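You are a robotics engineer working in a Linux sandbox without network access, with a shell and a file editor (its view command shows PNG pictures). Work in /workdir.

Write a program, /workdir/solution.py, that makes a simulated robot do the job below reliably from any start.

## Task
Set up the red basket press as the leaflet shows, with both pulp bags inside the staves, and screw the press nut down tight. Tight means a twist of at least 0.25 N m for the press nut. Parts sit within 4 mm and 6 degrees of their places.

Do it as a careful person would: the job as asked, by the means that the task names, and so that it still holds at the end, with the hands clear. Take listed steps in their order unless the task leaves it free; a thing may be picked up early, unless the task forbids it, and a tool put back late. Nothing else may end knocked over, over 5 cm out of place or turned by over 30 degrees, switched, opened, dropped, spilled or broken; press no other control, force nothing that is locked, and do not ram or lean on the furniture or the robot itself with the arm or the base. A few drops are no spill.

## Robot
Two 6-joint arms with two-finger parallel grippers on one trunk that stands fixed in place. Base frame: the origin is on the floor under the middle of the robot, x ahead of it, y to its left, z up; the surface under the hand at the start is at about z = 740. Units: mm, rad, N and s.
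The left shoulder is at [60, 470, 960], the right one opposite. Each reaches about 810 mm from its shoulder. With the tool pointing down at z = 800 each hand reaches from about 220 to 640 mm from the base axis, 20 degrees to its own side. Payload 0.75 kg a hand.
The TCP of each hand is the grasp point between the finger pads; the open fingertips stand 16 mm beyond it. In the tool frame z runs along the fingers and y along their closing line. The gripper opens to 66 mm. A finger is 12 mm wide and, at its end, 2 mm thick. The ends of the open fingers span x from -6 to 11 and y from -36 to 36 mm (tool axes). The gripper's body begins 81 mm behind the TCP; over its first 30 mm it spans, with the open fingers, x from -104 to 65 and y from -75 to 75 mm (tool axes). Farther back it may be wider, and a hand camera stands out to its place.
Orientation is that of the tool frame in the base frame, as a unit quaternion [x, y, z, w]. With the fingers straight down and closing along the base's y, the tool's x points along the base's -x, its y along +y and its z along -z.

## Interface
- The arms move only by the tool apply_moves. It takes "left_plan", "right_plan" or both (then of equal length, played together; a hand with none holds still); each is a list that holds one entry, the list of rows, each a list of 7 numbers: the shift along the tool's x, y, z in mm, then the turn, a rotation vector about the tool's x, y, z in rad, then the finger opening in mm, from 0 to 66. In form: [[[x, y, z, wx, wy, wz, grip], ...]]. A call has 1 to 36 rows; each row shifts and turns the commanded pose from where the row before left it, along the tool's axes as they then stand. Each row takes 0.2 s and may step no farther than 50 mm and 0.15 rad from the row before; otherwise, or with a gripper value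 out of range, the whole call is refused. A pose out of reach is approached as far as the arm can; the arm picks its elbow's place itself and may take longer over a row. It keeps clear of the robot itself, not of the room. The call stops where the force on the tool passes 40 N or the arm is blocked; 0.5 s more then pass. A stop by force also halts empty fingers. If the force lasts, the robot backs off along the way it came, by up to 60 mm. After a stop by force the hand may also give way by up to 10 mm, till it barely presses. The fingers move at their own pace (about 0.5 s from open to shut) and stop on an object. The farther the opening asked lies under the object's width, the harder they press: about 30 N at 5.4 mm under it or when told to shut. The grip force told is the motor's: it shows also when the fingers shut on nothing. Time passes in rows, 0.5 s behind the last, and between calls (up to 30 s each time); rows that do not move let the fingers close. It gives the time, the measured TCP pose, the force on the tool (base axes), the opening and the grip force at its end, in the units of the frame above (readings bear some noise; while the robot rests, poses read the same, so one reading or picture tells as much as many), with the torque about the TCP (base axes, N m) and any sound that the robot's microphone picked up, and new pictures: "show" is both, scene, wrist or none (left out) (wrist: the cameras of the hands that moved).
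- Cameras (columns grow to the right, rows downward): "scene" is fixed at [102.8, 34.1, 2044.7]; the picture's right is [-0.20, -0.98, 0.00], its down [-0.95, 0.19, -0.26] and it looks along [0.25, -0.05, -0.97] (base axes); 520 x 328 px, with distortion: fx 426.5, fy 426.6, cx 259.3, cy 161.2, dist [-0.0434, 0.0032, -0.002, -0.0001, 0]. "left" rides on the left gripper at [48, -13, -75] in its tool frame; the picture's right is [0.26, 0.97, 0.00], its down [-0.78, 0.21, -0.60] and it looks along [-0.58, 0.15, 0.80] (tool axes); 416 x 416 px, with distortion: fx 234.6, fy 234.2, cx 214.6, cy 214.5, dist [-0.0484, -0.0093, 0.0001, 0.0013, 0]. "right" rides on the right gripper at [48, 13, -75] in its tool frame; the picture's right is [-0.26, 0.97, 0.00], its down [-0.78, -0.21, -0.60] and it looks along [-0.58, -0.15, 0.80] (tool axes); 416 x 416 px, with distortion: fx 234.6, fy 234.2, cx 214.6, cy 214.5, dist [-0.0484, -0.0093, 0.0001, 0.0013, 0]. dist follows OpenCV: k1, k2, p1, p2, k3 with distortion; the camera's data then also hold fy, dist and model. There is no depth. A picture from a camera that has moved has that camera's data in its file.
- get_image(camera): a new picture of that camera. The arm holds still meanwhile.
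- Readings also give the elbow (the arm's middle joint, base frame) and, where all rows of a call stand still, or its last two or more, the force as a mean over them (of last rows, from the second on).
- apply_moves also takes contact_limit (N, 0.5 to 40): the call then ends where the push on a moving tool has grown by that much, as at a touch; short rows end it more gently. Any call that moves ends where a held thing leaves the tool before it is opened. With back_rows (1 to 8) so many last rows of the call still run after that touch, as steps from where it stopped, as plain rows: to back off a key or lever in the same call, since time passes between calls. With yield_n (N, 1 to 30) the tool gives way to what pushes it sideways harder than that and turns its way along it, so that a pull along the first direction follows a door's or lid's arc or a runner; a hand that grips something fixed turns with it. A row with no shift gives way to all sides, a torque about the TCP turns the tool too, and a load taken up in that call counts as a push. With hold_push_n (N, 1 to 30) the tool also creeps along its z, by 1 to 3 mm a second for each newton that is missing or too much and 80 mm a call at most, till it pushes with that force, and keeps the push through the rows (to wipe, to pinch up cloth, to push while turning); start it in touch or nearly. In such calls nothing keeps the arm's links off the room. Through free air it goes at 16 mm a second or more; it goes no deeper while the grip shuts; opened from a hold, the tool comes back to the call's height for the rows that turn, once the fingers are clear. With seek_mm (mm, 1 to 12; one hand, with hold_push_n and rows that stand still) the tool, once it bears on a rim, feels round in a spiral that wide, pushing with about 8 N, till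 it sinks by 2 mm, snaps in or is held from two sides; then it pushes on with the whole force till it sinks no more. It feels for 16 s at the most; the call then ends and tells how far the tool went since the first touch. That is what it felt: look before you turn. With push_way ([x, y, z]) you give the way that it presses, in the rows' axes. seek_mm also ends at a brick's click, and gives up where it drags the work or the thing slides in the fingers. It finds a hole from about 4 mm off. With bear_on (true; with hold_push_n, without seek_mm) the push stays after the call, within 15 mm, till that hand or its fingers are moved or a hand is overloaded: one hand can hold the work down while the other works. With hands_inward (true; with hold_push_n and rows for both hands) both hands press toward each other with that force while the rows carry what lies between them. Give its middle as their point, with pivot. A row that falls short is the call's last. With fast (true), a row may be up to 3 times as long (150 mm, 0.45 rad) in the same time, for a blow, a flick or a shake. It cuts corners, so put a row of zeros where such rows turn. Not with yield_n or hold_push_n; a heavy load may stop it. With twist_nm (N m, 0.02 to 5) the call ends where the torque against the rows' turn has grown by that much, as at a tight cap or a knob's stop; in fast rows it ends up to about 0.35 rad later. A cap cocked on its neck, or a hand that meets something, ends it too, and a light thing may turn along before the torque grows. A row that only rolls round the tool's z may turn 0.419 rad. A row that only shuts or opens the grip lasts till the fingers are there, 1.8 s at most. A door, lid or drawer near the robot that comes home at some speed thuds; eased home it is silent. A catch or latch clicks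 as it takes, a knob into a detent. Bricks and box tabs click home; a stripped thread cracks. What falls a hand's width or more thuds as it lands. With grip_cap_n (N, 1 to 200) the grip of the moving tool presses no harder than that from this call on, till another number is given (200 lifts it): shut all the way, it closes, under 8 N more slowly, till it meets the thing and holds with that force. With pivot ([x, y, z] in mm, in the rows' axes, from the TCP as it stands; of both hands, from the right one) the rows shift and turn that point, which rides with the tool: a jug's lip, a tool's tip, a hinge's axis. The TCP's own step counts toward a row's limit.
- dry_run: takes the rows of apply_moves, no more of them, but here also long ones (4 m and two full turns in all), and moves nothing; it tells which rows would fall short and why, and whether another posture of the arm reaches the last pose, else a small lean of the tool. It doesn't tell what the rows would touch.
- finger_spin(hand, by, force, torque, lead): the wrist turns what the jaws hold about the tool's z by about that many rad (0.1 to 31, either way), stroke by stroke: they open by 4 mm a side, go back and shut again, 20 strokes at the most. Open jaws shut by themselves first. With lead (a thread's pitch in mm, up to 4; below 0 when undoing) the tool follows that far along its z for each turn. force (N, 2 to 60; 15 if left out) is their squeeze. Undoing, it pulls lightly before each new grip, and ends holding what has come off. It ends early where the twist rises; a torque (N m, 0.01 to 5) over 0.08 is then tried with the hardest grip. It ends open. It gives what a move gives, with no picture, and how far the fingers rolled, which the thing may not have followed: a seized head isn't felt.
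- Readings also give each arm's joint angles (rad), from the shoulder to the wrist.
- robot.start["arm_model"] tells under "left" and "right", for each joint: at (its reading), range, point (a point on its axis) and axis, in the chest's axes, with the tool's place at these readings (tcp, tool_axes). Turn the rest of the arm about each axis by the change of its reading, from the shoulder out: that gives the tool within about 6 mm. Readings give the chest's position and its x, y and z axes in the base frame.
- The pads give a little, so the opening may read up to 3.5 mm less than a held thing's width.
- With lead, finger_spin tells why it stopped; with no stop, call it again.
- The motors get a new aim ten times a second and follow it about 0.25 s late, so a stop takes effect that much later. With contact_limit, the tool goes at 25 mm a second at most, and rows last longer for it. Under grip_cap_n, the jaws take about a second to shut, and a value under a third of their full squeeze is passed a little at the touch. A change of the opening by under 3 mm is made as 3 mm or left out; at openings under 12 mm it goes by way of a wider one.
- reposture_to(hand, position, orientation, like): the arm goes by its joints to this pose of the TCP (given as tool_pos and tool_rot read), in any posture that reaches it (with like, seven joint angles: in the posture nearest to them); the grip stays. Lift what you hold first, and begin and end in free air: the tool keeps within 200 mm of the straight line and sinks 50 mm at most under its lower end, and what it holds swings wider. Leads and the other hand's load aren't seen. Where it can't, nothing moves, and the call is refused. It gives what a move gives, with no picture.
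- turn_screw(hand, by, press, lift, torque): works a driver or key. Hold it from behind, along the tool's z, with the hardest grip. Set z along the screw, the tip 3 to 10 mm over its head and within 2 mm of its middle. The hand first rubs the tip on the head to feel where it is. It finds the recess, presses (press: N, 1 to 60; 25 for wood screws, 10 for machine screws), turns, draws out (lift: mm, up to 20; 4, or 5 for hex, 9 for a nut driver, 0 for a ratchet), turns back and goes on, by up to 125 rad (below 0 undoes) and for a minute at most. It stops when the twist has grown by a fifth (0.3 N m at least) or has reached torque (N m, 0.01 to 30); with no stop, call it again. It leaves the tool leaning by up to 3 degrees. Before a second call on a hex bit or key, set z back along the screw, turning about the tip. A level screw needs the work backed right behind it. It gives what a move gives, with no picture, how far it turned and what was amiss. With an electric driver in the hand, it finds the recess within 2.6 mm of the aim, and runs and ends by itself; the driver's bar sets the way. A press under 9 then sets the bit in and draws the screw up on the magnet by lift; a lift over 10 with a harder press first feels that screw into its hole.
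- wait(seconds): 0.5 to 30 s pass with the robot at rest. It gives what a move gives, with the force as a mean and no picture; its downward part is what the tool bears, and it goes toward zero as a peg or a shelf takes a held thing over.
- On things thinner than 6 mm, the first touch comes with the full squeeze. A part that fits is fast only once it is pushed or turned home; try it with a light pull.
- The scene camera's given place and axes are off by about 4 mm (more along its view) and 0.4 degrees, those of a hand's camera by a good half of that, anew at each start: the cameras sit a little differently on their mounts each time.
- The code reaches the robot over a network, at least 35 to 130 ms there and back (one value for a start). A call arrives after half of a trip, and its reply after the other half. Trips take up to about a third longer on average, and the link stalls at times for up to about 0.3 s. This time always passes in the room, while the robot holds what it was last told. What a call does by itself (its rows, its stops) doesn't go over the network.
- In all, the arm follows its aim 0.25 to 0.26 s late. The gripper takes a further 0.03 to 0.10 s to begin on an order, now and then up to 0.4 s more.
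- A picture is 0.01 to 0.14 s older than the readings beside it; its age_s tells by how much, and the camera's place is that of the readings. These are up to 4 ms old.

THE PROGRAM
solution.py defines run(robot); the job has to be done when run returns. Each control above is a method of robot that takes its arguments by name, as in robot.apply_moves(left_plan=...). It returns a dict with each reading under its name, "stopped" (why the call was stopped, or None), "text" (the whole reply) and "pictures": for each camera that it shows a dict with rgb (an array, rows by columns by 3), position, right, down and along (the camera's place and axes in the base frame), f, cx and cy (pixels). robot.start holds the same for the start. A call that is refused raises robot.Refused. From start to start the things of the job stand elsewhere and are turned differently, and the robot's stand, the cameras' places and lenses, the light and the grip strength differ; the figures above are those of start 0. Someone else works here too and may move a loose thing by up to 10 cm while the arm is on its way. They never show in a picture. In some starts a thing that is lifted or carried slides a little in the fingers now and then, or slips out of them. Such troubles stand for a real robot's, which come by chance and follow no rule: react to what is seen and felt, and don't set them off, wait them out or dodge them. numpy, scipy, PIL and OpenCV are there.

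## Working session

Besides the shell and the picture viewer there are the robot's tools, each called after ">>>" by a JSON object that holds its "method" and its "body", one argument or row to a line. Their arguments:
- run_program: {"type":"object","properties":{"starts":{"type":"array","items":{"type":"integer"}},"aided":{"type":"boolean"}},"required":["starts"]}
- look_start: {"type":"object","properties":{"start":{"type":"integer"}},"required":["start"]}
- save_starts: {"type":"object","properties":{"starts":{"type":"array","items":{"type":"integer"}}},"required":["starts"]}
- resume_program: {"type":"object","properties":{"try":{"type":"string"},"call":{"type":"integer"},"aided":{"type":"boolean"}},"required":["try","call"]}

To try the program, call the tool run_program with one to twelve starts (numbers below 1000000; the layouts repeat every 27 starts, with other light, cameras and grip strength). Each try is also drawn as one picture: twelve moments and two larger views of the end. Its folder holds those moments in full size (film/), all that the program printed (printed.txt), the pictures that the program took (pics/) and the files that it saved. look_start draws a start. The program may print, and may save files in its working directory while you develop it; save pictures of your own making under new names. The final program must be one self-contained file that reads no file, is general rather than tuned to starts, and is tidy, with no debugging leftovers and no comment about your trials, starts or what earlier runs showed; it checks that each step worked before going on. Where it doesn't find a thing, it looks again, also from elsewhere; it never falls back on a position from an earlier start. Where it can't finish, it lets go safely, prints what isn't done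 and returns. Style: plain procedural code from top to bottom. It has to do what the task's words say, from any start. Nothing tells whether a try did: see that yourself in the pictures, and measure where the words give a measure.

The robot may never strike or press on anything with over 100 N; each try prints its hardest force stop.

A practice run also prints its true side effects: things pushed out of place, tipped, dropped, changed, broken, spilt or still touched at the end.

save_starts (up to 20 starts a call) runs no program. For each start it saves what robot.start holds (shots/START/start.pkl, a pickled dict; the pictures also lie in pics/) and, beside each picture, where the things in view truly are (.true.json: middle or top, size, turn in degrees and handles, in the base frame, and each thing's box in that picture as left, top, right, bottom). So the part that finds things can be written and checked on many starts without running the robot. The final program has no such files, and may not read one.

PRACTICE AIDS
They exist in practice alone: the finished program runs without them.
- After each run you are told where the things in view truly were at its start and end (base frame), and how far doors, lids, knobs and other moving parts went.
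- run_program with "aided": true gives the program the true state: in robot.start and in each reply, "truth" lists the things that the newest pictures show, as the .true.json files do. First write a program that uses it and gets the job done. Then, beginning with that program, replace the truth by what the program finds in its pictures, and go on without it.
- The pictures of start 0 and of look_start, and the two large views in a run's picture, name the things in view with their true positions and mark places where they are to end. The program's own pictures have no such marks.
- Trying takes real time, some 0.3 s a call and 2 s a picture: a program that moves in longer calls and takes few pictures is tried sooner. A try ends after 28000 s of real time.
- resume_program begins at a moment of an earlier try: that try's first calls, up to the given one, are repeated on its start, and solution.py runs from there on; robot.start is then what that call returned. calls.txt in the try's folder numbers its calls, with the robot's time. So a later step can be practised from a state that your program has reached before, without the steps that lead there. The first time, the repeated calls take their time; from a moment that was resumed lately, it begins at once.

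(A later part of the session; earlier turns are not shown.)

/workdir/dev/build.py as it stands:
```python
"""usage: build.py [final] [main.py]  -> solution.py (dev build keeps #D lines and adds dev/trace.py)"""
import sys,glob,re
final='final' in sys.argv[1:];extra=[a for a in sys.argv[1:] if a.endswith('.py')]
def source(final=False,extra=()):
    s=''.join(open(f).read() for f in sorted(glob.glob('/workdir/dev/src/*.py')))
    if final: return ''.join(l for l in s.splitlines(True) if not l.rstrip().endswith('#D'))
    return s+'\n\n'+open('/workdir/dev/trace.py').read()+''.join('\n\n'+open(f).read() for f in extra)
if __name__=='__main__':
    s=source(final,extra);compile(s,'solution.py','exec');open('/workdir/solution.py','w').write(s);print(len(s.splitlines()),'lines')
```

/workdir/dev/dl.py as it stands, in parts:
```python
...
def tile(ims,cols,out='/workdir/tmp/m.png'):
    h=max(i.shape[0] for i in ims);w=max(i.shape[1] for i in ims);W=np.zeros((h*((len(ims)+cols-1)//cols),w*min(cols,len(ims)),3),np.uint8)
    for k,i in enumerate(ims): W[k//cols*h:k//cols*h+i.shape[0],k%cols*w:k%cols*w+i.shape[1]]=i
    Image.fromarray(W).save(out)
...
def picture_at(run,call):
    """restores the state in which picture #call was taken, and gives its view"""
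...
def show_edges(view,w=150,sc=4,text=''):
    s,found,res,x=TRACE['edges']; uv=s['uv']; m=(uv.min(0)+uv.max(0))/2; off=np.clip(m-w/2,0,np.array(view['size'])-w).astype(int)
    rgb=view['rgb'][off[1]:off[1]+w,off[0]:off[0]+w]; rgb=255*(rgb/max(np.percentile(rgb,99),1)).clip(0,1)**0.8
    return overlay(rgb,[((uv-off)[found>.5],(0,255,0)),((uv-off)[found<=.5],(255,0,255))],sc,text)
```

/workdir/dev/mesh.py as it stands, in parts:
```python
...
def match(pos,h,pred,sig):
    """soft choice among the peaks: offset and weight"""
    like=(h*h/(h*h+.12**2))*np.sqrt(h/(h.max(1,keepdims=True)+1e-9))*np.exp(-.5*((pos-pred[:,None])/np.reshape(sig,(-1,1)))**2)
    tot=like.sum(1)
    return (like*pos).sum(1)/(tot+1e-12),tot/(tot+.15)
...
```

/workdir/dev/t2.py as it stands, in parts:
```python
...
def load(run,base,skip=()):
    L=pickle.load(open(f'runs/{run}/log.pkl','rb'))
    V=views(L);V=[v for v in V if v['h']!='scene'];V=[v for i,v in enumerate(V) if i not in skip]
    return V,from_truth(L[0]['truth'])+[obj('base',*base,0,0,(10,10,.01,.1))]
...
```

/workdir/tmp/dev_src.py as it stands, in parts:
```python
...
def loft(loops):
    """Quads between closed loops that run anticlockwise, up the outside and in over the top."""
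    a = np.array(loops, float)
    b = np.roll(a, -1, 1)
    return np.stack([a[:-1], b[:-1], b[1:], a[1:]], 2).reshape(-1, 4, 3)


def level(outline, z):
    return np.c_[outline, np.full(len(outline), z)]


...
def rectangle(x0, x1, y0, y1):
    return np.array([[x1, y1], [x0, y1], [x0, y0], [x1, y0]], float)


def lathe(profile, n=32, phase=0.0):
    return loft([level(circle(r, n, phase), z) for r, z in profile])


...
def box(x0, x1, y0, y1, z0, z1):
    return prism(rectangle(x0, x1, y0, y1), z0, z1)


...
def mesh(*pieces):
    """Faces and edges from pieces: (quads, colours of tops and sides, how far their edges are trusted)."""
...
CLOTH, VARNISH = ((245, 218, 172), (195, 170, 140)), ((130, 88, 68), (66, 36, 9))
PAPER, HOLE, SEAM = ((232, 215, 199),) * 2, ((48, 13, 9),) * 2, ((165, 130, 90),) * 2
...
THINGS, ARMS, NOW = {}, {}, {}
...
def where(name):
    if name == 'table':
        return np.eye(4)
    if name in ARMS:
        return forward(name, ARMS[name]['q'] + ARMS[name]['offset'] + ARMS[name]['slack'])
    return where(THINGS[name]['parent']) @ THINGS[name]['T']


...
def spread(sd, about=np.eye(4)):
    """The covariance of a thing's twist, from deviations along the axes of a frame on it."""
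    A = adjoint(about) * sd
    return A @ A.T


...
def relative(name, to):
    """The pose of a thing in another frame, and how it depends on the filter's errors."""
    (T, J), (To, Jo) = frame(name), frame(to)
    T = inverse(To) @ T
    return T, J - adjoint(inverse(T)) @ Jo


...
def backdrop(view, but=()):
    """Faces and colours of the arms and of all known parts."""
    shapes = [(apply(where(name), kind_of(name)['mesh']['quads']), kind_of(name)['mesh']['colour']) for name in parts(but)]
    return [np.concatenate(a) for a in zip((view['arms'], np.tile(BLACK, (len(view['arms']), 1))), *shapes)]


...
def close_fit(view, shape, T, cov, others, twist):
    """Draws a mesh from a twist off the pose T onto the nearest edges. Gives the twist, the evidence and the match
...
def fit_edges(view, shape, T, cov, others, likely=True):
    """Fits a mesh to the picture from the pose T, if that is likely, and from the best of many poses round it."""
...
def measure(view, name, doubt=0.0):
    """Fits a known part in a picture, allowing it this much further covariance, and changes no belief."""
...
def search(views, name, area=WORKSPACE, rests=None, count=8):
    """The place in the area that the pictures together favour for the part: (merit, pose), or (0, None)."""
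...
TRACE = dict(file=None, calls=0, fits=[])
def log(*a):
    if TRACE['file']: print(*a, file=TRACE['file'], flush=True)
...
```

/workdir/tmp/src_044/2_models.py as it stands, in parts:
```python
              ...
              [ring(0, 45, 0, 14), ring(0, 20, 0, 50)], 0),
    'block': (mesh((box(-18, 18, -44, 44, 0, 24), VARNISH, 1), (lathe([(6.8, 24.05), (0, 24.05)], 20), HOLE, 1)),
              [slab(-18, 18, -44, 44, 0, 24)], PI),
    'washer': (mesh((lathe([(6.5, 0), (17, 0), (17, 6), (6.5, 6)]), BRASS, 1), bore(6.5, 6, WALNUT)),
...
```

View /workdir/tmp/m.png

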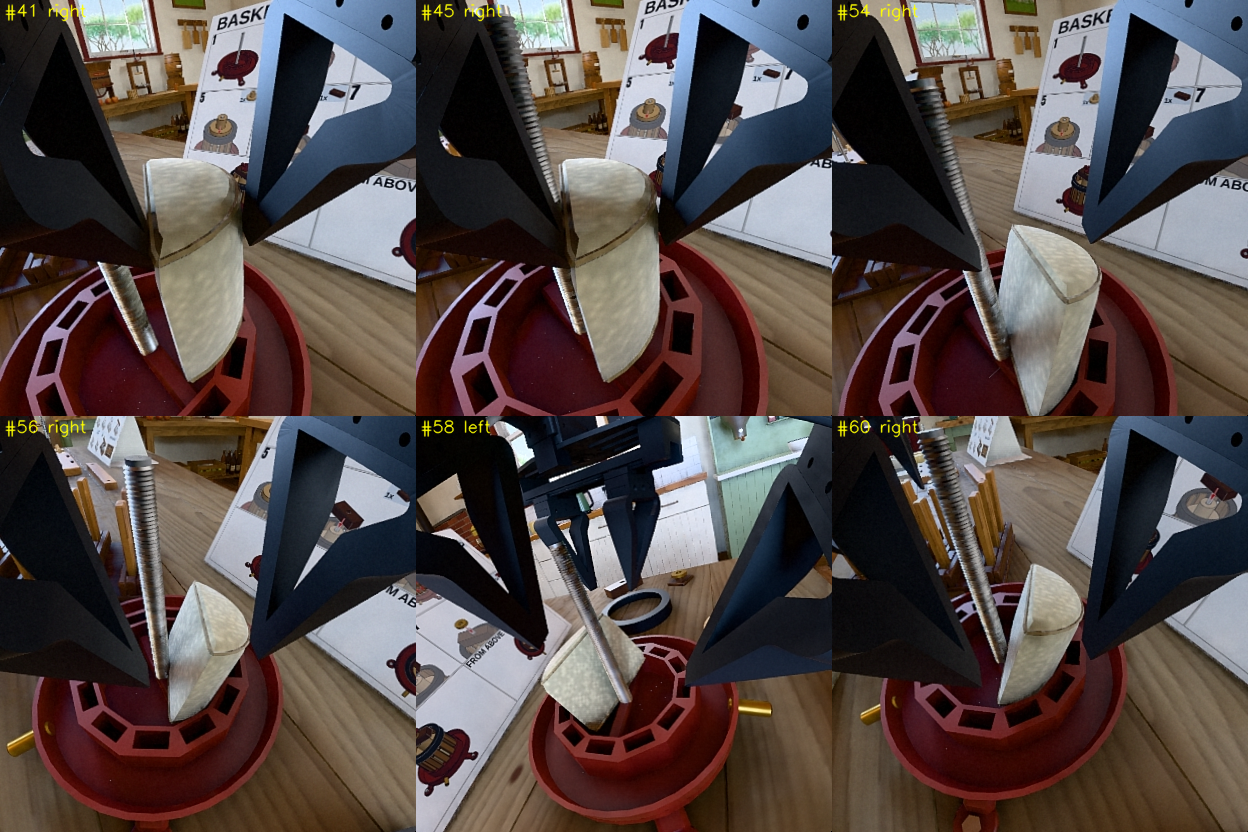

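```bash
cd /workdir && for d in runs/03[5-9]_* runs/04*; do [ -f $d/log.txt ] && awk -v d=$d '/^STEP/{s=$0} /^PLAN/{p=$0} /left the tool/ && /move#/ && s!~/screw/{print d, s, "|", substr(p,1,50), "|", substr($0,1,100)}' $d/log.txt; done | cut -c1-230; for s in "108 30" "112 527" "115 494" "134 535" "134 237" "114 369" "134 587"; do set -- $s; echo "== $s"; grep -B9 "^MISHAP #$2 " runs/045_start$1/log.txt | grep "PLAN\|MISHAP\|fit.*\(bag\|block\|stave\|washer\)\|picture" | cut -c1-130;  grep -A14 "^MISHAP #$2 " runs/045_start$1/log.txt | grep "PLAN\|find\|fit.*\(bag\|block\|stave\|washer\)" | cut -c1-130; done
```

```text
runs/035_start6  |  |    move#85 right 5 lag [  0.1 -37.2 -17.5   6.   42.7  -0.1] at [326.  -97.5 796.8] F [ 1.2 -0.2  0.
runs/035_start6  |  |    move#96 right 5 lag [  0.5 -35.3 -11.6  -5.   29.1   1.6] at [325.1 -97.6 798.5] F [ 0.6  0.7 -2.
runs/036_start10 STEP tightening | PLAN #608 nut right held cost 0.0 t20 z23 w27 |    move#754 right 10 lag [ -9.8  17.8 -22.9  -6.7  12.3   8.3] at [468.  -48.5 940.1] F [-0.3 -0.1 -
runs/036_start10 STEP tightening | PLAN #608 nut right held cost 0.0 t20 z23 w27 |    move#792 right 10 lag [ 18.2  30.3 -27.2 -29.2  22.2 132.4] at [477.6 -56.9 948.6] F [-5.1 -5.2  
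runs/036_start10 STEP tightening | PLAN #608 nut right held cost 0.0 t20 z23 w27 |    move#860 right 2 lag [  0.8   8.2   6.6  -4.5 -12.   10.8] at [469.1 -49.9 935.4] F [0.1 0.  0.7]
runs/036_start10 STEP tightening | PLAN #608 nut right held cost 0.0 t20 z23 w27 |    move#915 right 2 lag [ 6.4 11.6  0.6 -1.1  8.   7.5] at [471.5 -48.9 935. ] F [1.  0.5 1.4] gap 3
runs/036_start10 STEP tightening | PLAN #608 nut right held cost 0.0 t20 z23 w27 |    move#930 right 10 lag [  28.8  -50.    90.2  -87.7 -122.5  276.2] at [470.9 -50.6 940. ] F [-1.5 
runs/036_start10 STEP tightening | PLAN #608 nut right held cost 0.0 t20 z23 w27 |    move#993 right 10 lag [  26.6  -96.9  164.2  -18.5 -211.8  160.8] at [471.1 -49.1 937.2] F [1.1 0
runs/045_start114 STEP the nut | PLAN #659 nut right held cost 0.0 t30 z23 w27 |    move#664 right 7 lag [  6.6  26.4  27.6   2.7 -26.2 -13. ] at [515.2 -47.6 993.5] F [ 0.6  0.2 -0
runs/045_start134 STEP the washer | PLAN #578 washer right held cost 1.2 t11 z10 w32 |    move#579 right 20 lag [ 359.5  171.9 -424.2    4.9  244.7    7.5] at [ 550.3 -342.3  920.7] F [-0
== 108 30
PLAN #28 bag 0 right pick cost 3.3 t25 z55 w34
  picture #30 ['right']
   fit right bag 0 n=120 sh=0.47 m=0.33 s=14.8 [-19.09  36.68   0.27   0.02  -0.     4.47] sw 0.14 NO
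MISHAP #30 the bag 0 is not where it was
   fit right bag 0 n=76 sh=0.44 m=0.31 s=7.7 [-29.22  10.89  -0.34  -2.2   -2.42   1.59] sw -0.06 NO
   fit left bag 0 n=90 sh=0.55 m=0.22 s=8.9 [ -3.09 -30.64   4.07   1.79  -2.05  -1.4 ] sw 0.00 NO
== 112 527
PLAN #525 block right pick cost 3.6 t-20 z15 w35
  picture #527 ['right']
   fit right block n=133 sh=0.46 m=0.18 s=12.5 [-40.48   3.94  -0.18   0.05   0.04   3.24] sw -0.12 NO
MISHAP #527 the block is not where it was
   fit right block n=144 sh=0.60 m=0.32 s=7.6 [-15.09 -16.6    0.94  -5.47  -0.5    5.29] sw 0.08 NO
== 115 494
  picture #494 ['right']
   fit right block n=259 sh=1.00 m=0.56 s=2.1 [ 0.06 -0.18  0.65  0.02 -0.01 -0.01] sw -0.21 NO
MISHAP #494 the block is not where it was
   fit right block n=187 sh=1.00 m=0.65 s=2.6 [ 0.47 -0.28  2.3  -0.36 -0.98 -0.47] sw -0.44 
PLAN #497 block right pick cost 2.9 t20 z15 w35
== 134 535
  picture #535 ['right']
   fit right block n=233 sh=0.98 m=0.55 s=3.4 [-0.12  0.01  0.5   0.02  0.05 -0.07] sw -0.42 NO
MISHAP #535 the block is not where it was
   fit right block n=181 sh=0.93 m=0.75 s=3.4 [-2.44  0.42  3.18 -0.49  0.96 -0.36] sw -0.40 
PLAN #538 block right pick cost 9.0 t5 z19 w35
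== 134 237
PLAN #234 stave 1 left pick cost 3.5 t75 z55 w9 -> hand-over t15 z95 w9
  picture #237 ['left']
   fit left stave 1 n=44 sh=0.10 m=0.28 s=0.7 [-0.3  -0.12  0.07 -0.03 -0.07 -0.11] sw 0.03 NO
MISHAP #237 the stave 1 is not where it was
PLAN #240 stave 1 left pick cost 3.5 t75 z55 w9 -> hand-over t15 z95 w9
   fit left stave 1 n=44 sh=0.10 m=0.53 s=0.1 [ 0.03 -0.02  0.05 -0.07  0.02  0.01] sw -0.03 
== 114 369
PLAN #366 stave 4 left pick cost 3.7 t75 z55 w9 -> hand-over t20 z95 w9
  picture #369 ['left']
   fit left stave 4 n=46 sh=0.10 m=0.41 s=1.3 [ 0.57  0.16 -0.04  0.01  0.02  0.08] sw 0.14 NO
MISHAP #369 the stave 4 is not where it was
PLAN #372 stave 4 left pick cost 3.7 t75 z55 w9 -> hand-over t20 z95 w9
   fit left stave 4 n=29 sh=0.07 m=0.68 s=2.4 [ 0.31  0.02  0.38 -0.07  0.03  0.19] sw 0.02 
== 134 587
PLAN #585 washer right pick cost 2.2 t10 z10 w33
  picture #587 ['right']
   fit right washer n=169 sh=0.89 m=0.26 s=1.6 [-2.3  -0.55 -0.52 -0.03  0.11 -0.  ] sw -0.32 NO
MISHAP #587 the washer is not where it was
   fit right washer n=81 sh=0.62 m=0.76 s=10.5 [ 2.39  1.51 -8.68  1.55  2.6  -0.13] sw -0.38 
PLAN #590 washer right pick cost 5.6 t-10 z10 w33
```

```bash
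cd /workdir && for s in "108 558" "124 545"; do set -- $s; echo "== $s"; grep -B75 -A22 "^MISHAP #$2 " runs/045_start$1/log.txt | grep "PLAN\|MISHAP\|fit.*block\|^==\|settle" | cut -c1-120; done; export OMP_NUM_THREADS=1 OPENBLAS_NUM_THREADS=1; python dev/ov.py 045_start115 -raw 1 -z block -w 240 -s 2 -c 3 494 496 503 2>&1 | tail -3
```

```text
== 108 558
   settle right 0 [-0.44  1.01 -0.41]
   settle right 0 [-0.64 -2.01  1.01]
   settle right 1 [ 1.36 -0.38  3.51]
   fit right block n=251 sh=0.88 m=0.71 s=3.8 [-0.04 -0.21  0.23 -0.08  0.09  0.02] sw -0.61 
==  sighted [-1.1  0.  44.9  0.2  0.3  0.3] sd [0.26 0.45 0.51 0.17 0.33 0.21]
   fit left block n=111 sh=0.74 m=0.37 s=8.1 [ 0.16  1.08 -1.42  0.31 -0.   -0.01] sw 0.08 NO
==  sighted [-1.5 -0.1 43.9  0.1  0.3  0.4] sd [0.27 0.45 0.51 0.17 0.33 0.21]
   fit left block n=128 sh=0.89 m=0.48 s=18.9 [-0.06  1.7  -2.19  0.26 -0.03  0.06] sw 0.01 NO
   settle right 0 [-0.92  0.45 -6.15]
   settle right 1 [ 0.01 -0.85  0.36]
   settle right 2 [-1.24  0.63  1.08]
   settle right 3 [ 0.62  0.56 -0.25]
==  poised [-0.6 -0.6 45.2 -0.2  0.3  0.2] sd [0.45 0.56 0.62 0.19 0.34 0.21]
==  pushed [ 0.5  2.5 41.5  0.7  0.1  0.2] sd [0.5  0.59 0.65 0.19 0.35 0.22]
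==  stirred [-1.9  0.  37.7  0.2  0.5  0.3] sd [0.52 0.61 0.67 0.19 0.35 0.22]
==  pushed [-1.3 -0.2 33.5  0.2  0.6 -0. ] sd [0.54 0.62 0.68 0.19 0.35 0.22]
==  pushed [-1.6  0.1 29.9  0.2  0.5  0.1] sd [0.55 0.63 0.69 0.2  0.35 0.22]
==  pushed [-1.5  0.1 29.7  0.3  0.3  0.2] sd [0.56 0.63 0.7  0.2  0.35 0.22]
==  pushed [-1.3  0.2 29.4  0.6  0.4  0.4] sd [0.57 0.64 0.7  0.2  0.35 0.22]
   settle right 0 [ 0.44 -0.66 -1.42]
   fit right block n=251 sh=0.90 m=0.34 s=9.1 [-0.01  2.23  1.56 -0.86  0.08 -0.37] sw -0.13 NO
==  sighted [-0.4  0.6 49.3  0.5 -0.2  0.1] sd [0.27 0.45 0.51 0.17 0.33 0.22]
   fit left block n=119 sh=0.76 m=0.44 s=27.5 [-0.1   0.16 -2.77 -6.91  0.31 -0.07] sw 0.27 NO
==  sighted [-0.8  0.6 47.7  0.3 -0.1  0.3] sd [0.28 0.46 0.52 0.17 0.33 0.22]
   fit left block n=132 sh=0.77 m=0.47 s=22.9 [-0.24  1.11 -2.3  -5.63  0.28 -0.31] sw 0.29 NO
MISHAP #558 the block has moved in the fingers
PLAN #560 block right held cost 0.0 t26 z18 w35
   fit right block n=255 sh=0.91 m=0.37 s=18.4 [ 0.2   1.06  1.56 -3.43 -0.06 -0.66] sw -0.31 NO
   fit right block n=254 sh=0.93 m=0.71 s=4.1 [  0.02  -2.34   0.8  -12.2    0.72  -0.23] sw -0.13 
   fit right block n=252 sh=0.92 m=0.77 s=10.9 [  0.15  -2.04   0.55 -12.38   0.34  -0.2 ] sw 0.02 
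PLAN #562 block right held cost 0.0 t38 z18 w35
== 124 545
   settle right 0 [-0.15  0.48 -1.41]
   fit right block n=267 sh=0.88 m=0.65 s=6.3 [ 0.13 -0.17  0.23 -0.   -0.38 -0.08] sw -0.78 
==  sighted [ 0.3 -0.5 49.7  0.1 -0.4  0. ] sd [0.24 0.39 0.51 0.17 0.39 0.18]
   fit left block n=86 sh=0.70 m=0.41 s=6.7 [ 0.5   0.38 -0.33  0.03 -0.01 -0.14] sw 0.54 NO
==  sighted [-0.7 -0.1 48.1  0.1 -0.3  0.1] sd [0.26 0.4  0.51 0.17 0.39 0.18]
   fit left block n=127 sh=0.92 m=0.40 s=16.3 [ 0.21  1.13 -1.97  0.39  0.12 -0.04] sw 0.23 NO
   settle right 0 [-0.83 -0.86 -2.89]
   settle right 1 [-1.    2.3  -0.97]
   settle right 2 [-0.44 -0.22 -1.1 ]
   settle right 3 [ 0.46 -0.96 -0.29]
==  poised [-0.5  1.  45.3 -0.4 -0.   0.1] sd [0.4  0.5  0.58 0.18 0.4  0.19]
==  pushed [ 0.1  3.5 42.6  0.5 -0.3  0.2] sd [0.45 0.54 0.61 0.18 0.4  0.19]
==  stirred [-1.2  2.8 42.5  0.4 -0.1  0.5] sd [0.46 0.54 0.61 0.18 0.4  0.19]
==  pushed [-1.2  3.4 41.7  0.7 -0.   0.5] sd [0.47 0.55 0.62 0.19 0.4  0.19]
==  stirred [-1.4  0.3 33.8 -0.1  0.2  0.4] sd [0.49 0.57 0.63 0.19 0.4  0.2 ]
==  pushed [-1.4  0.2 31.3 -0.1  0.2  0.4] sd [0.5  0.58 0.64 0.19 0.4  0.2 ]
==  pushed [-1.2  0.2 30.9  0.3  0.4  0.4] sd [0.51 0.59 0.65 0.19 0.41 0.2 ]
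==  pushed [-1.   0.2 30.7  0.5  0.2  0.4] sd [0.52 0.59 0.65 0.19 0.41 0.2 ]
   settle right 0 [-1.5   1.35 -1.87]
   settle right 1 [-0.66  1.12  0.25]
   fit right block n=266 sh=0.89 m=0.35 s=11.1 [-0.31  0.88  1.58 -3.29  0.82  0.4 ] sw -0.05 NO
==  sighted [ 0.7 -1.2 47.7  0.  -0.1  0.1] sd [0.23 0.39 0.5  0.17 0.39 0.19]
   fit left block n=94 sh=0.63 m=0.33 s=2.5 [ 0.23  0.38 -0.23 -1.33 -0.01  0.16] sw 0.30 NO
==  sighted [ 0.1 -0.8 46.4 -0.1 -0.   0.2] sd [0.24 0.39 0.5  0.17 0.39 0.19]
   fit left block n=96 sh=0.56 m=0.34 s=3.6 [ 0.26  1.11  0.38  0.01 -0.16  0.19] sw 0.40 NO
MISHAP #545 the block has moved in the fingers
PLAN #547 block right held cost 0.0 t21 z20 w35
   fit right block n=268 sh=0.90 m=0.36 s=17.8 [-0.79  1.17  1.51 -2.41  1.51  0.78] sw -0.04 NO
   fit right block n=267 sh=0.91 m=0.55 s=4.3 [  0.27  -2.72   0.81 -13.26   0.07   0.08] sw -0.25 NO
   fit right block n=268 sh=0.92 m=0.57 s=12.8 [  0.27  -2.66   0.78 -13.27   0.08   0.08] sw -0.23 
   fit right block n=270 sh=0.92 m=0.72 s=3.1 [ 0.17  0.94  0.15 -3.34  0.52  0.05] sw -0.12 
   fit right block n=276 sh=0.90 m=0.31 s=6.2 [-0.3  -1.17  3.48 -8.1   0.56  0.38] sw -0.08 NO
   fit right block n=268 sh=0.92 m=0.72 s=5.5 [0.16 4.45 0.34 6.96 0.58 0.  ] sw -0.10 
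   fit right block n=253 sh=0.88 m=0.31 s=3.3 [-0.22 -1.21  2.82 -0.31 -0.24  0.27] sw 0.33 NO
   fit right block n=263 sh=0.90 m=0.35 s=17.9 [ 0.14  6.61  2.6  15.5   0.35 -0.  ] sw -0.36 NO
   fit right block n=265 sh=0.86 m=0.35 s=8.2 [-0.56  0.28  4.2   2.86  0.19  0.19] sw 0.52 NO
   fit right block n=250 sh=0.91 m=0.20 s=14.4 [ 0.13 10.06 -2.33 13.08 -0.27  0.07] sw -0.27 NO
   fit right block n=263 sh=0.85 m=0.34 s=10.9 [-0.56 -2.39  4.71 -7.37  0.17  0.28] sw 0.46 NO
    f=files[calls.index(c)];rgb=np.array(Image.open(f).convert('RGB'));F=[x for x in fits if x[0]==c];sc=o['s'];off=np.zeros(2)
            ~~~~~~~~~~~^^^
ValueError: 496 is not in list
```

View /workdir/tmp/m.png

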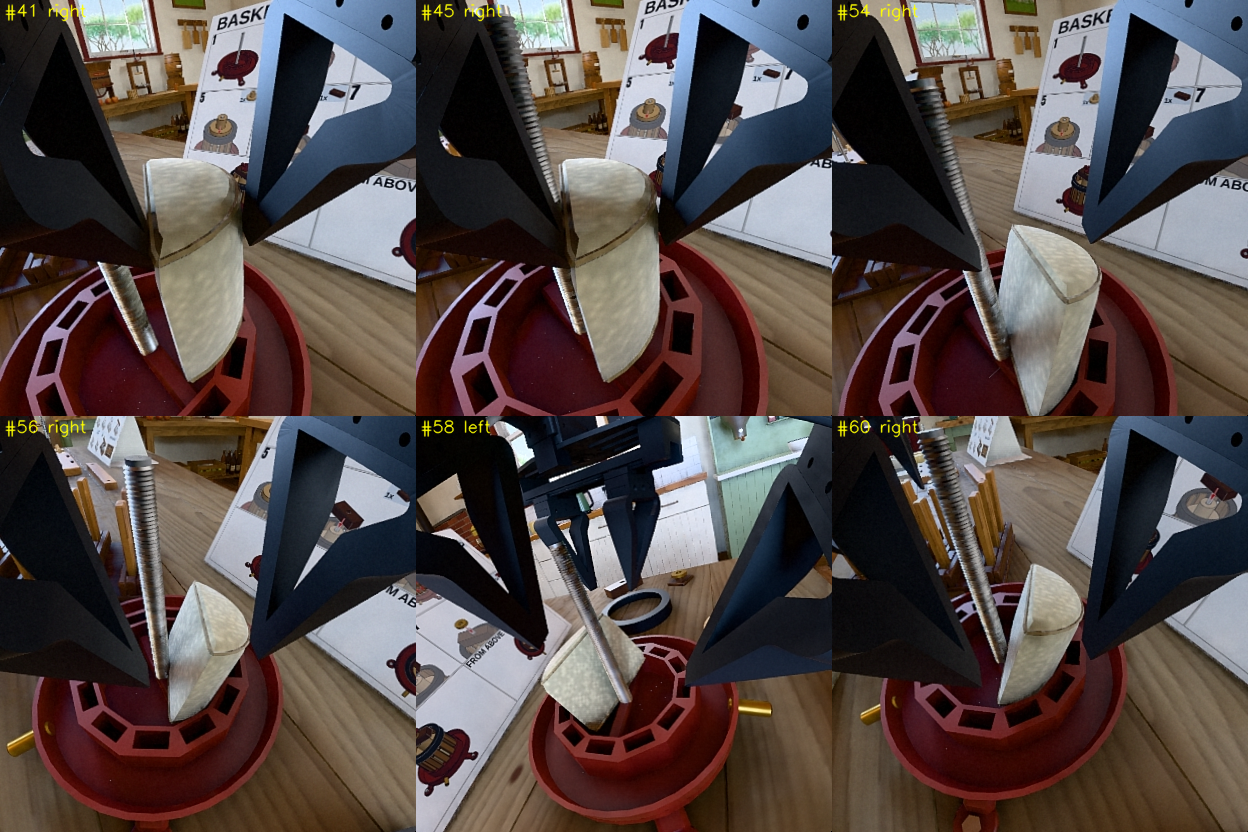

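```bash
cd /workdir && grep -h -A14 '"pressing block"' shots/*/pics/*scene*.true.json 2>/dev/null | head -20 | tr -d ' \n'; echo; grep -n "fit.*block" -B4 runs/045_start124/log.txt | grep "picture" | head -8 | tr '\n' ' '; export OMP_NUM_THREADS=1 OPENBLAS_NUM_THREADS=1; python - <<'EOF'
import json,glob
f=sorted(glob.glob('/workdir/shots/*/**/*.true.json',recursive=True))[:3]
for p in f:
    d=json.load(open(p)); d=d if isinstance(d,list) else d.get('things',d)
    for t in d:
        if 'block' in str(t.get('name','')): print(t)
EOF
sed -n 1,60p dev/src/2_models.py
```

```text
# ---------------------------------------------------------------- meshes

def loft(loops):
    """Quads between closed loops that run anticlockwise, up the outside and in over the top."""
    a = np.array(loops, float)
    b = np.roll(a, -1, 1)
    return np.stack([a[:-1], b[:-1], b[1:], a[1:]], 2).reshape(-1, 4, 3)


def level(outline, z):
    return np.c_[outline, np.full(len(outline), z)]


def circle(r, n, phase=0.0):
    a = np.arange(n) * 2 * PI / n + phase
    return r * np.c_[np.cos(a), np.sin(a)]


def rectangle(x0, x1, y0, y1):
    return np.array([[x1, y1], [x0, y1], [x0, y0], [x1, y0]], float)


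def lathe(profile, n=32, phase=0.0):
    return loft([level(circle(r, n, phase), z) for r, z in profile])


def prism(outline, z0, z1):
    middle = outline * 0 + outline.mean(0)
    return loft([level(middle, z0), level(outline, z0), level(outline, z1), level(middle, z1)])


def box(x0, x1, y0, y1, z0, z1):
    return prism(rectangle(x0, x1, y0, y1), z0, z1)


def around(quads, n):
    return np.concatenate([apply(spin('z', 2 * PI * i / n), quads) for i in range(n)])


def normals(quads):
    return unit(np.cross(quads[:, 2] - quads[:, 0], quads[:, 3] - quads[:, 1]))


def mesh(*pieces):
    """Faces and edges from pieces: (quads, colours of tops and sides, how far their edges are trusted)."""
    quads = np.concatenate([p[0] for p in pieces])
    colours = np.concatenate([np.tile(np.array(p[1], float), (len(p[0]), 1, 1)) for p in pieces])
    colour = colours[:, 1] + (colours[:, 0] - colours[:, 1]) * np.maximum(normals(quads)[:, 2:], 0)
    trust = np.concatenate([np.full(len(p[0]), p[2]) for p in pieces])
    shared = {}
    for face, corners in enumerate(np.round(quads + 1e-4, 2)):
        for k in range(4):
            a, b = tuple(corners[k]), tuple(corners[(k + 1) % 4])
            if a != b:
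                shared.setdefault((min(a, b), max(a, b)), []).append(face)
    ends = np.array(list(shared))
    faces = np.array([(f[0], f[-1]) for f in shared.values()])
    sides = normals(quads)[faces]
```

```bash
cd /workdir && ls shots | head -40 | tr '\n' ' '; grep -rh -o '"name": "pressing block"[^}]*' shots | head -2; ls shots/0 shots/0/* | head -20; awk '/picture #/{p=$2 $3} /fit.*block/{print p}' runs/045_start124/log.txt | uniq | head -20 | tr '\n' ' '
```

```text
0 1 10 11 12 13 14 15 16 17 18 19 2 20 21 22 23 24 25 26 27 28 29 3 30 31 32 33 34 35 36 37 38 39 4 5 6 7 8 9 shots/0/start.pkl

shots/0:
pics
start.pkl

shots/0/pics:
000_left.json
000_left.png
000_left.true.json
000_right.json
000_right.png
000_right.true.json
000_scene.json
000_scene.png
000_scene.true.json
#506['right'] #510['right'] #514['right'] #516['right'] #520['right'] #522['left'] #524['left'] #540['right'] #542['left'] #544['left'] #549['right'] #551['right'] #555['right'] #557['left'] #571['right'] 
```

```bash
cd /workdir && export OMP_NUM_THREADS=1 OPENBLAS_NUM_THREADS=1; python - <<'EOF'
import json
d=json.load(open('/workdir/shots/0/pics/000_scene.true.json'))
d=d if isinstance(d,list) else list(d.values())[0]
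for t in d:
    if 'block' in json.dumps(t): print(t)
EOF
cat > tmp/t3.py <<'EOF'
exec(open('dev/dl.py').read())
ims=[]
for c in (510,514,522,524):
    view=picture_at('045_start124',c)
    fit=measure(view,'block'); ims.append(show_edges(view,200,4,'%d m=%.2f'%(c,fit['match'])))
tile(ims,2)
EOF
python tmp/t3.py
```

```text
Traceback (most recent call last):
  File "<stdin>", line 4, in <module>
TypeError: 'float' object is not iterable
```

View /workdir/tmp/m.png

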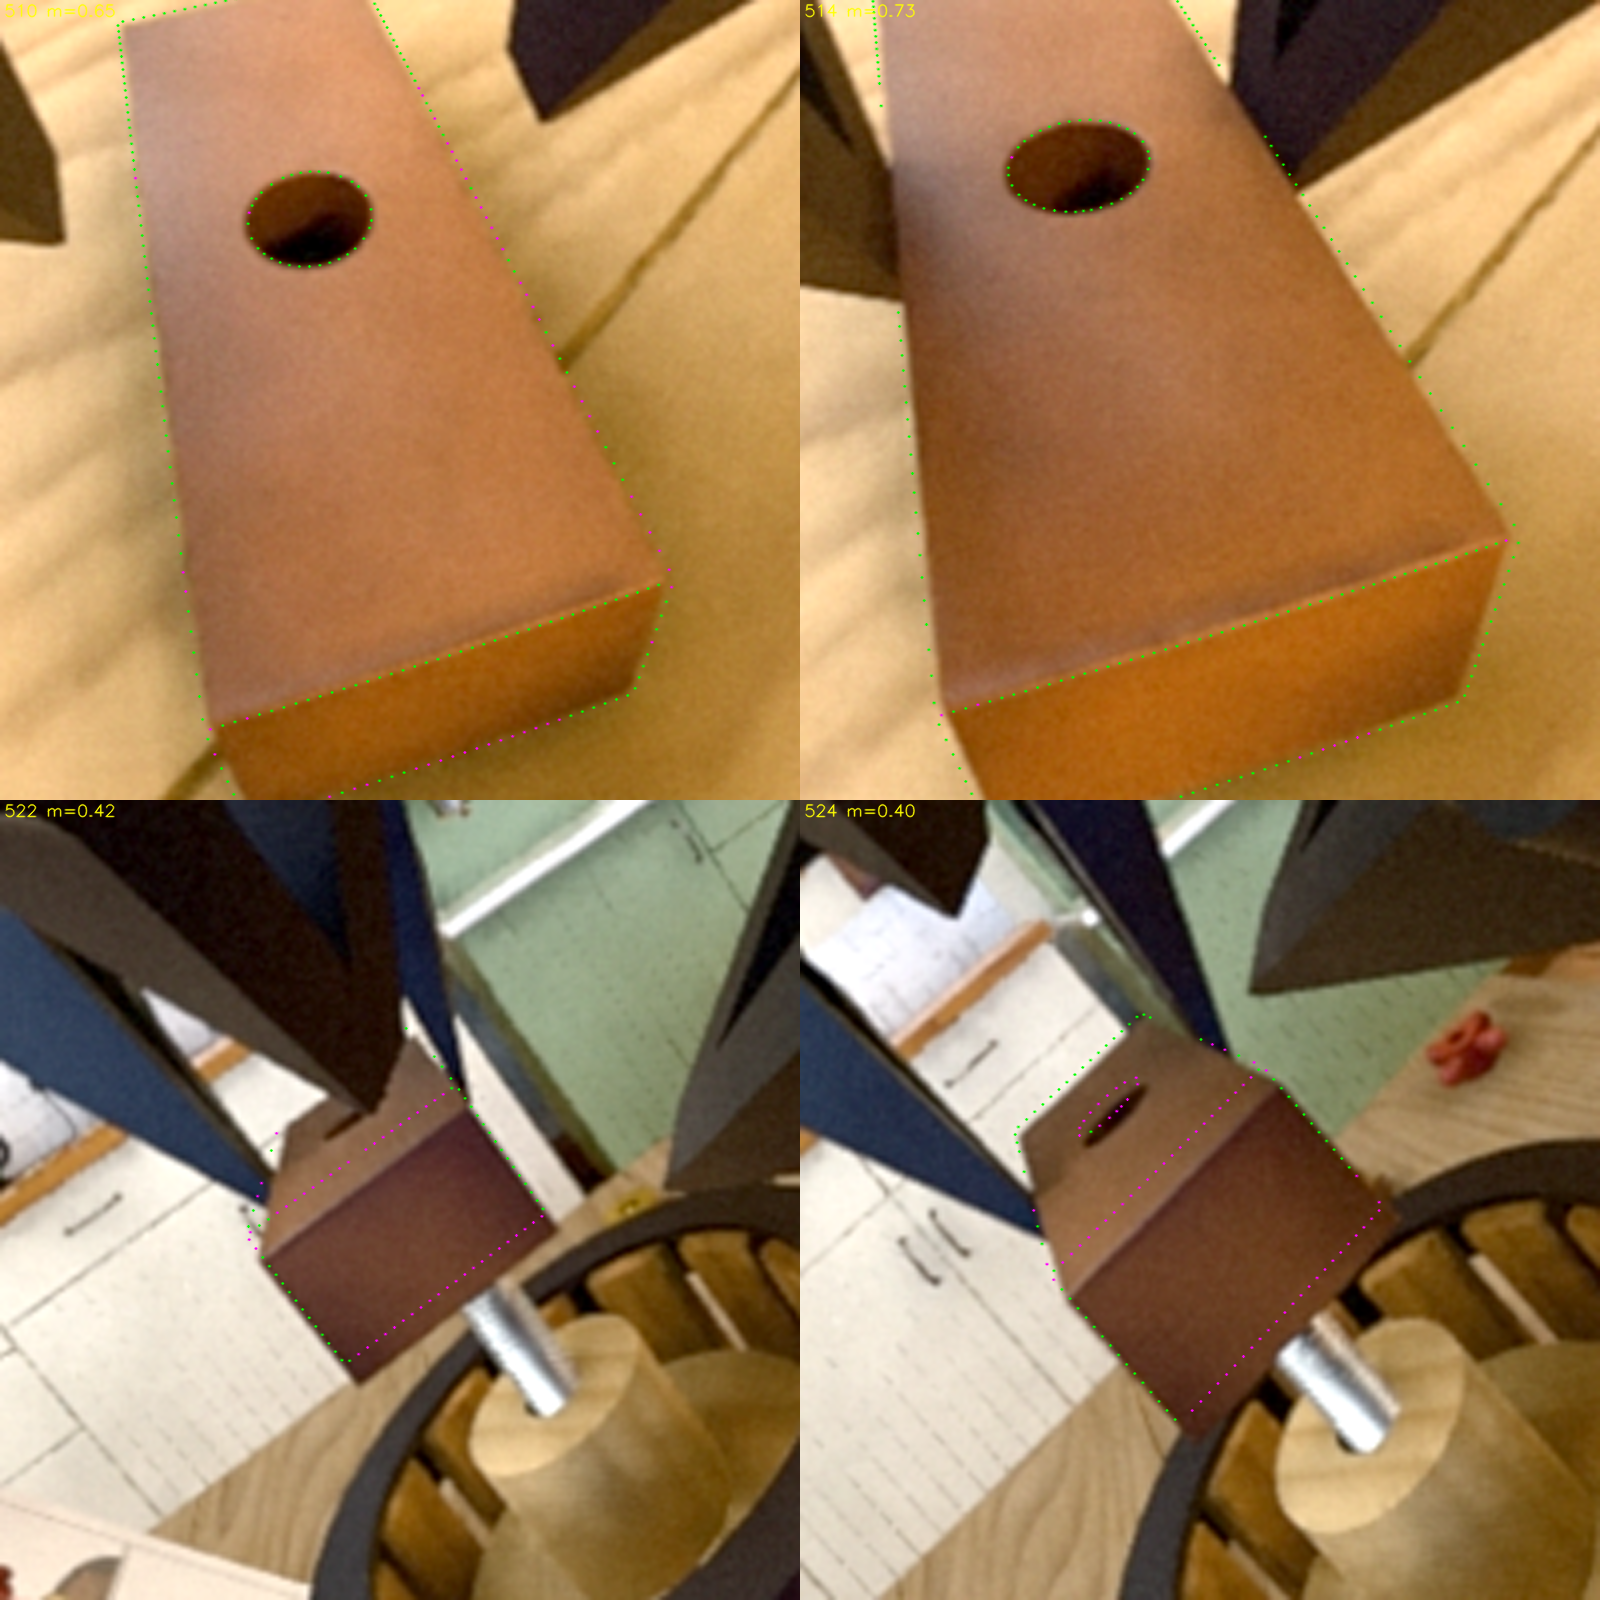

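```bash
cd /workdir && export OMP_NUM_THREADS=1 OPENBLAS_NUM_THREADS=1; python - <<'EOF'
import json,re
s=open('/workdir/shots/0/pics/000_scene.true.json').read()
d=json.loads(s)
def walk(x):
    if isinstance(x,dict):
        if any(isinstance(v,str) and ('block' in v or 'plate' in v or 'washer' in v or 'nut' in v) for v in x.values()): print(x)
        for v in x.values(): walk(v)
    elif isinstance(x,list):
        for v in x: walk(v)
walk(d)
print(s[:300])
EOF
grep -rhoE '.{0,30}pressing block.{0,200}' shots/*/pics/*.true.json | head -2
cat > tmp/t4.py <<'EOF'
exec(open('dev/dl.py').read())
import re
def pics(run,name):
    p=None;out=[]
    for l in open('runs/%s/log.txt'%run):
        m=re.search(r"picture #(\d+) \['(\w+)",l)
        if m: p=(int(m.group(1)),m.group(2))
        if re.search('fit \S+ '+name,l) and p not in out: out.append(p)
    return out
V=[]
for run in ('045_start124','045_start108','045_start113','045_start116','045_start122'):
    P=pics(run,'block'); k=[i for i,p in enumerate(P) if p[1]=='left'][0]
    for c in (P[1][0],P[k-1][0],P[k][0]):
        view=picture_at(run,c); V.append((view,where('block'),backdrop(view,['block']),relative('block','camera '+view['name'])[1],NOW['cov']))
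for L,W,H in ((44,18,24),(45,18,24),(46,18,24),(47,18,24),(48,18,24),(50,18,24)):
    shape=mesh((box(-W,W,-L,L,0,H),VARNISH,1),(lathe([(6.8,H+.05),(0,H+.05)],20),HOLE,1)); R=[]
    for view,T,others,Hh,cov in V:
        f=fit_edges(view,shape,T,Hh@cov@Hh.T+spread([2,2,2,.03,.03,.03]),others); f=close_fit(view,shape,T,Hh@cov@Hh.T+spread([2,2,2,.03,.03,.03]),others,f['twist'])
        R.append([f['match'],TRACE['edges'][3][6]])
    R=np.array(R).reshape(-1,3,2); print(L,W,H,R.mean(0).ravel().round(2))
EOF
python tmp/t4.py
```

```text
{'name': 'pressing plate', 'centre': [393.0, -203.0, 765.0], 'size': [90.0, 90.0, 50.0], 'yaw': 99.0, 'tilt': 0, 'foot_top_z': [740.0, 790.0], 'box': [306, 149, 327, 160]}
{"time_s": 0.0, "things": [{"name": "oak stave", "centre": [411.0, 277.0, 803.0], "size": [21.0, 10.0, 110.0], "yaw": -94.0, "tilt": 0, "foot_top_z": [748.0, 858.0], "box": [147, 178, 162, 188]}, {"name": "oak stave", "centre": [407.0, 227.0, 803.0], "size": [21.0, 10.0, 110.0], "yaw": -94.0, "tilt"/workdir/tmp/t4.py:8: SyntaxWarning: invalid escape sequence '\S'
  if re.search('fit \S+ '+name,l) and p not in out: out.append(p)
Traceback (most recent call last):
  File "/workdir/tmp/t4.py", line 12, in <module>
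    P=pics(run,'block'); k=[i for i,p in enumerate(P) if p[1]=='left'][0]
                           ~~~~~~~~~~~~~~~~~~~~~~~~~~~~~~~~~~~~~~~~~~~^^^
IndexError: list index out of range
```

```bash
cd /workdir && export OMP_NUM_THREADS=1 OPENBLAS_NUM_THREADS=1; grep -rl "pressing block" --include=*.json . | head -3; sed -i "s/for run in ('045_start124','045_start108','045_start113','045_start116','045_start122'):/for run in ['045_start%d'%k for k in (124,108,112,115,122,134,120)]:/; s/    P=pics(run,'block'); k=\[i for i,p in enumerate(P) if p\[1\]=='left'\]\[0\]/    P=pics(run,'block'); k=[i for i,p in enumerate(P) if p[1]=='left' and i>3]\n    if not k: continue\n    k=k[0]/; s/'fit \\\\S+ '/r'fit \\\\S+ '/" tmp/t4.py; python tmp/t4.py
```

```text
44 18 24 [ 0.6  -0.5   0.66 -0.8   0.82  0.09]
45 18 24 [ 0.59 -0.22  0.73 -0.5   0.81  0.01]
46 18 24 [ 0.57 -0.    0.7  -0.11  0.81 -0.06]
47 18 24 [ 0.53  0.17  0.68  0.21  0.81 -0.14]
48 18 24 [ 0.5   0.02  0.64  0.42  0.81 -0.21]
50 18 24 [ 0.46 -0.38  0.55 -0.36  0.8  -0.35]
```

```bash
cd /workdir && export OMP_NUM_THREADS=1 OPENBLAS_NUM_THREADS=1; python - <<'EOF'
s=open('tmp/t4.py').read()
s=s[:s.index('for L,W,H in')]+'''
print(len(V)//3)
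def block(L,W,H,b,r=6.8):
    o,i=rectangle(-W,W,-L,L),rectangle(b-W,W-b,b-L,L-b)
    body=loft([level(0*i,0),level(i,0),level(o,b),level(o,H-b),level(i,H),level(0*i,H)]) if b else box(-W,W,-L,L,0,H)
    return mesh((body,VARNISH,1),(lathe([(r,H+.05),(0,H+.05)],20),HOLE,1))
SWELL=0.15
for dims in ((45,18,24,0),(46,18,24,0),(45,17.7,24,0),(45,18,24,.6),(45,18,24,1),(45.5,18,24,.6),(46,18,24,.6),(46,18,24,1),(45,18,25,.6),(45,18,23,.6)):
    shape=block(*dims); R=[]
    for view,T,others,Hh,cov in V:
        C=Hh@cov@Hh.T+spread([3,3,3,.04,.04,.04])
        f=fit_edges(view,shape,T,C,others); f=close_fit(view,shape,T,C,others,f['twist'])
        R.append([f['match'],TRACE['edges'][3][6],*(f['twist']*[1,1,1,57,57,57])])
    R=np.array(R).reshape(-1,3,8); print(dims,R[:,:,:2].mean(0).ravel().round(2),'own',R[:,1,2:].mean(0).round(1),'left',R[:,2,2:].mean(0).round(1))
'''
open('tmp/t4.py','w').write(s)
EOF
python tmp/t4.py
```

```text
5
(45, 18, 24, 0) [ 0.6  -0.06  0.72 -0.14  0.81 -0.01] own [ 0.5  2.2 -2.1  0.  -0.3 -0.1] left [ 0.2  2.  -2.2 -0.4 -0.3 -0.2]
(46, 18, 24, 0) [ 0.57  0.02  0.7  -0.    0.8  -0.03] own [ 0.7  3.4 -2.9 -0.3 -0.5 -0.2] left [ 0.2  1.1 -2.3 -0.3 -0.2 -0.2]
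(45, 17.7, 24, 0) [ 0.59  0.03  0.72 -0.01  0.8  -0.03] own [ 0.5  2.2 -1.9 -0.1 -0.5 -0.2] left [ 0.3  3.1 -1.8 -0.5 -0.2 -0.2]
(45, 18, 24, 0.6) [ 0.57 -0.32  0.63 -0.47  0.79 -0.03] own [ 0.6  1.  -0.6 -0.1 -1.1 -0.2] left [ 0.3  3.2 -2.   0.  -0.4  0. ]
(45, 18, 24, 1) [ 0.48 -0.35  0.55 -0.29  0.73 -0.09] own [ 0.3  0.8 -0.5 -0.1 -0.7 -0. ] left [ 0.2  4.7 -1.8  0.4 -0.3  0. ]
(45.5, 18, 24, 0.6) [ 0.54 -0.21  0.61 -0.47  0.79 -0.04] own [ 0.7  1.5 -0.8 -0.3 -1.4 -0.2] left [ 0.3  2.9 -2.   0.1 -0.4  0.1]
(46, 18, 24, 0.6) [ 0.52 -0.19  0.59 -0.46  0.79 -0.05] own [ 0.8  2.  -1.1 -0.5 -1.7 -0.3] left [ 0.3  2.5 -2.   0.2 -0.4  0. ]
(46, 18, 24, 1) [ 0.44 -0.15  0.51 -0.33  0.73 -0.11] own [ 1.2  1.9 -1.  -0.5 -3.  -0.1] left [ 0.1  3.9 -1.9  0.5 -0.3 -0. ]
(45, 18, 25, 0.6) [ 0.56 -0.27  0.6  -0.49  0.7  -0.01] own [ 0.6  1.1 -1.6  0.  -1.3 -0.2] left [-0.4  1.7 -1.8 -0.7  0.2 -0.9]
(45, 18, 23, 0.6) [ 0.57 -0.37  0.6  -0.35  0.75  0.03] own [ 0.4  0.8  0.3 -0.3 -0.6 -0.2] left [ 0.3  4.4 -1.1  0.2 -0.3  0.2]
```

```bash
cd /workdir && sed -i 's/box(-18, 18, -44, 44, 0, 24)/box(-18, 18, -45, 45, 0, 24)/; s/slab(-18, 18, -44, 44, 0, 24)/slab(-18, 18, -45, 45, 0, 24)/' dev/src/2_models.py && cat > tmp/own2.py <<'EOF'
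import glob,re,collections,numpy as np
S=collections.defaultdict(list)
for d in sorted(glob.glob('runs/04[45]_*')):
    L=open(d+'/log.txt').read().split('\n'); hand=None
    for i,l in enumerate(L):
        m=re.match(r'PLAN #\d+ (\S+) (?:\d+ )?(left|right) (held|pick)',l)
        if m: kind,hand,mode=m.groups(); mode=mode+('H' if 'hand-over' in l else '')
        if l.startswith('==  poised'): mode='after'
        m=re.search(r'fit (\S+) (\S+)(?: \d+)? n=(\d+) sh=\S+ m=(\S+) s=(\S+) \[(.*)\] sw (\S+)',l)
        if m and hand and m.group(2)==kind and mode=='held':
            S[kind,'own' if m.group(1)==hand else 'other'].append([float(m.group(4)),float(m.group(5)),float(m.group(7)),*map(float,m.group(6).split()),'NO' in l])
for k in sorted(S):
    A=np.array(S[k]); print(k,len(A),'m %.2f s %.1f sw %.2f'%tuple(np.median(A[:,:3],0)),'mean',A[:,3:9].mean(0).round(2),'rms',np.sqrt((A[:,3:6]**2).mean(0)).round(2),'NO',int(A[:,9].sum()))
EOF
python tmp/own2.py
```

```text
('bag', 'other') 4 m 0.68 s 7.5 sw 0.19 mean [ 0.57  0.06  1.23 -0.11 -0.65 -0.03] rms [0.6  0.37 1.42] NO 0
('bag', 'own') 171 m 0.73 s 1.4 sw 0.04 mean [-0.06 -0.41  0.47 -0.65  0.04  0.05] rms [0.44 2.81 2.26] NO 35
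('block', 'other') 16 m 0.74 s 12.2 sw 0.17 mean [ 0.14  0.99 -1.32 -0.03 -0.04  0.01] rms [0.26 1.11 1.57] NO 6
('block', 'own') 91 m 0.72 s 4.3 sw -0.10 mean [ 0.01 -0.15  0.4  -2.02  0.03  0.01] rms [0.23 2.23 1.42] NO 26
('hoop', 'other') 2 m 0.78 s 1.4 sw 0.09 mean [-0.12  0.61 -0.08  0.02  0.04 -0.06] rms [0.22 0.66 0.52] NO 0
('hoop', 'own') 57 m 0.80 s 0.2 sw 0.07 mean [ 0.07  0.13  0.    0.07 -0.15 -0.08] rms [0.1  0.5  0.41] NO 1
('nut', 'other') 15 m 0.74 s 1.4 sw 0.15 mean [ 0.06  0.04 -0.    0.05 -0.15 -0.06] rms [0.27 0.1  0.24] NO 4
('nut', 'own') 66 m 0.78 s 0.5 sw 0.09 mean [ 0.23  0.14 -0.67  0.05 -0.3   0.49] rms [1.38 1.21 1.42] NO 17
('plate', 'other') 6 m 0.73 s 2.3 sw 0.10 mean [ 0.1   0.12 -0.34 -0.05  0.08  0.03] rms [0.15 0.2  0.42] NO 0
('plate', 'own') 54 m 0.75 s 0.0 sw -0.04 mean [-0.02  0.01 -0.02  0.   -0.01 -0.01] rms [0.06 0.02 0.04] NO 0
('stave', 'other') 127 m 0.80 s 0.9 sw -0.09 mean [ 0.01 -0.17  0.1   0.11 -0.07  0.02] rms [0.56 1.14 0.47] NO 12
('stave', 'own') 706 m 0.75 s 1.0 sw -0.11 mean [-0.08  0.01  0.14 -0.19  0.07  0.02] rms [0.62 1.23 0.81] NO 4
('washer', 'other') 11 m 0.78 s 2.1 sw 0.07 mean [ 0.45 -0.09 -0.45 -0.06 -0.2   0.03] rms [0.59 0.19 0.55] NO 3
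('washer', 'own') 51 m 0.81 s 0.1 sw 0.01 mean [-0.06  0.04 -0.11 -0.03 -0.17  0.  ] rms [0.18 0.08 0.31] NO 0
```

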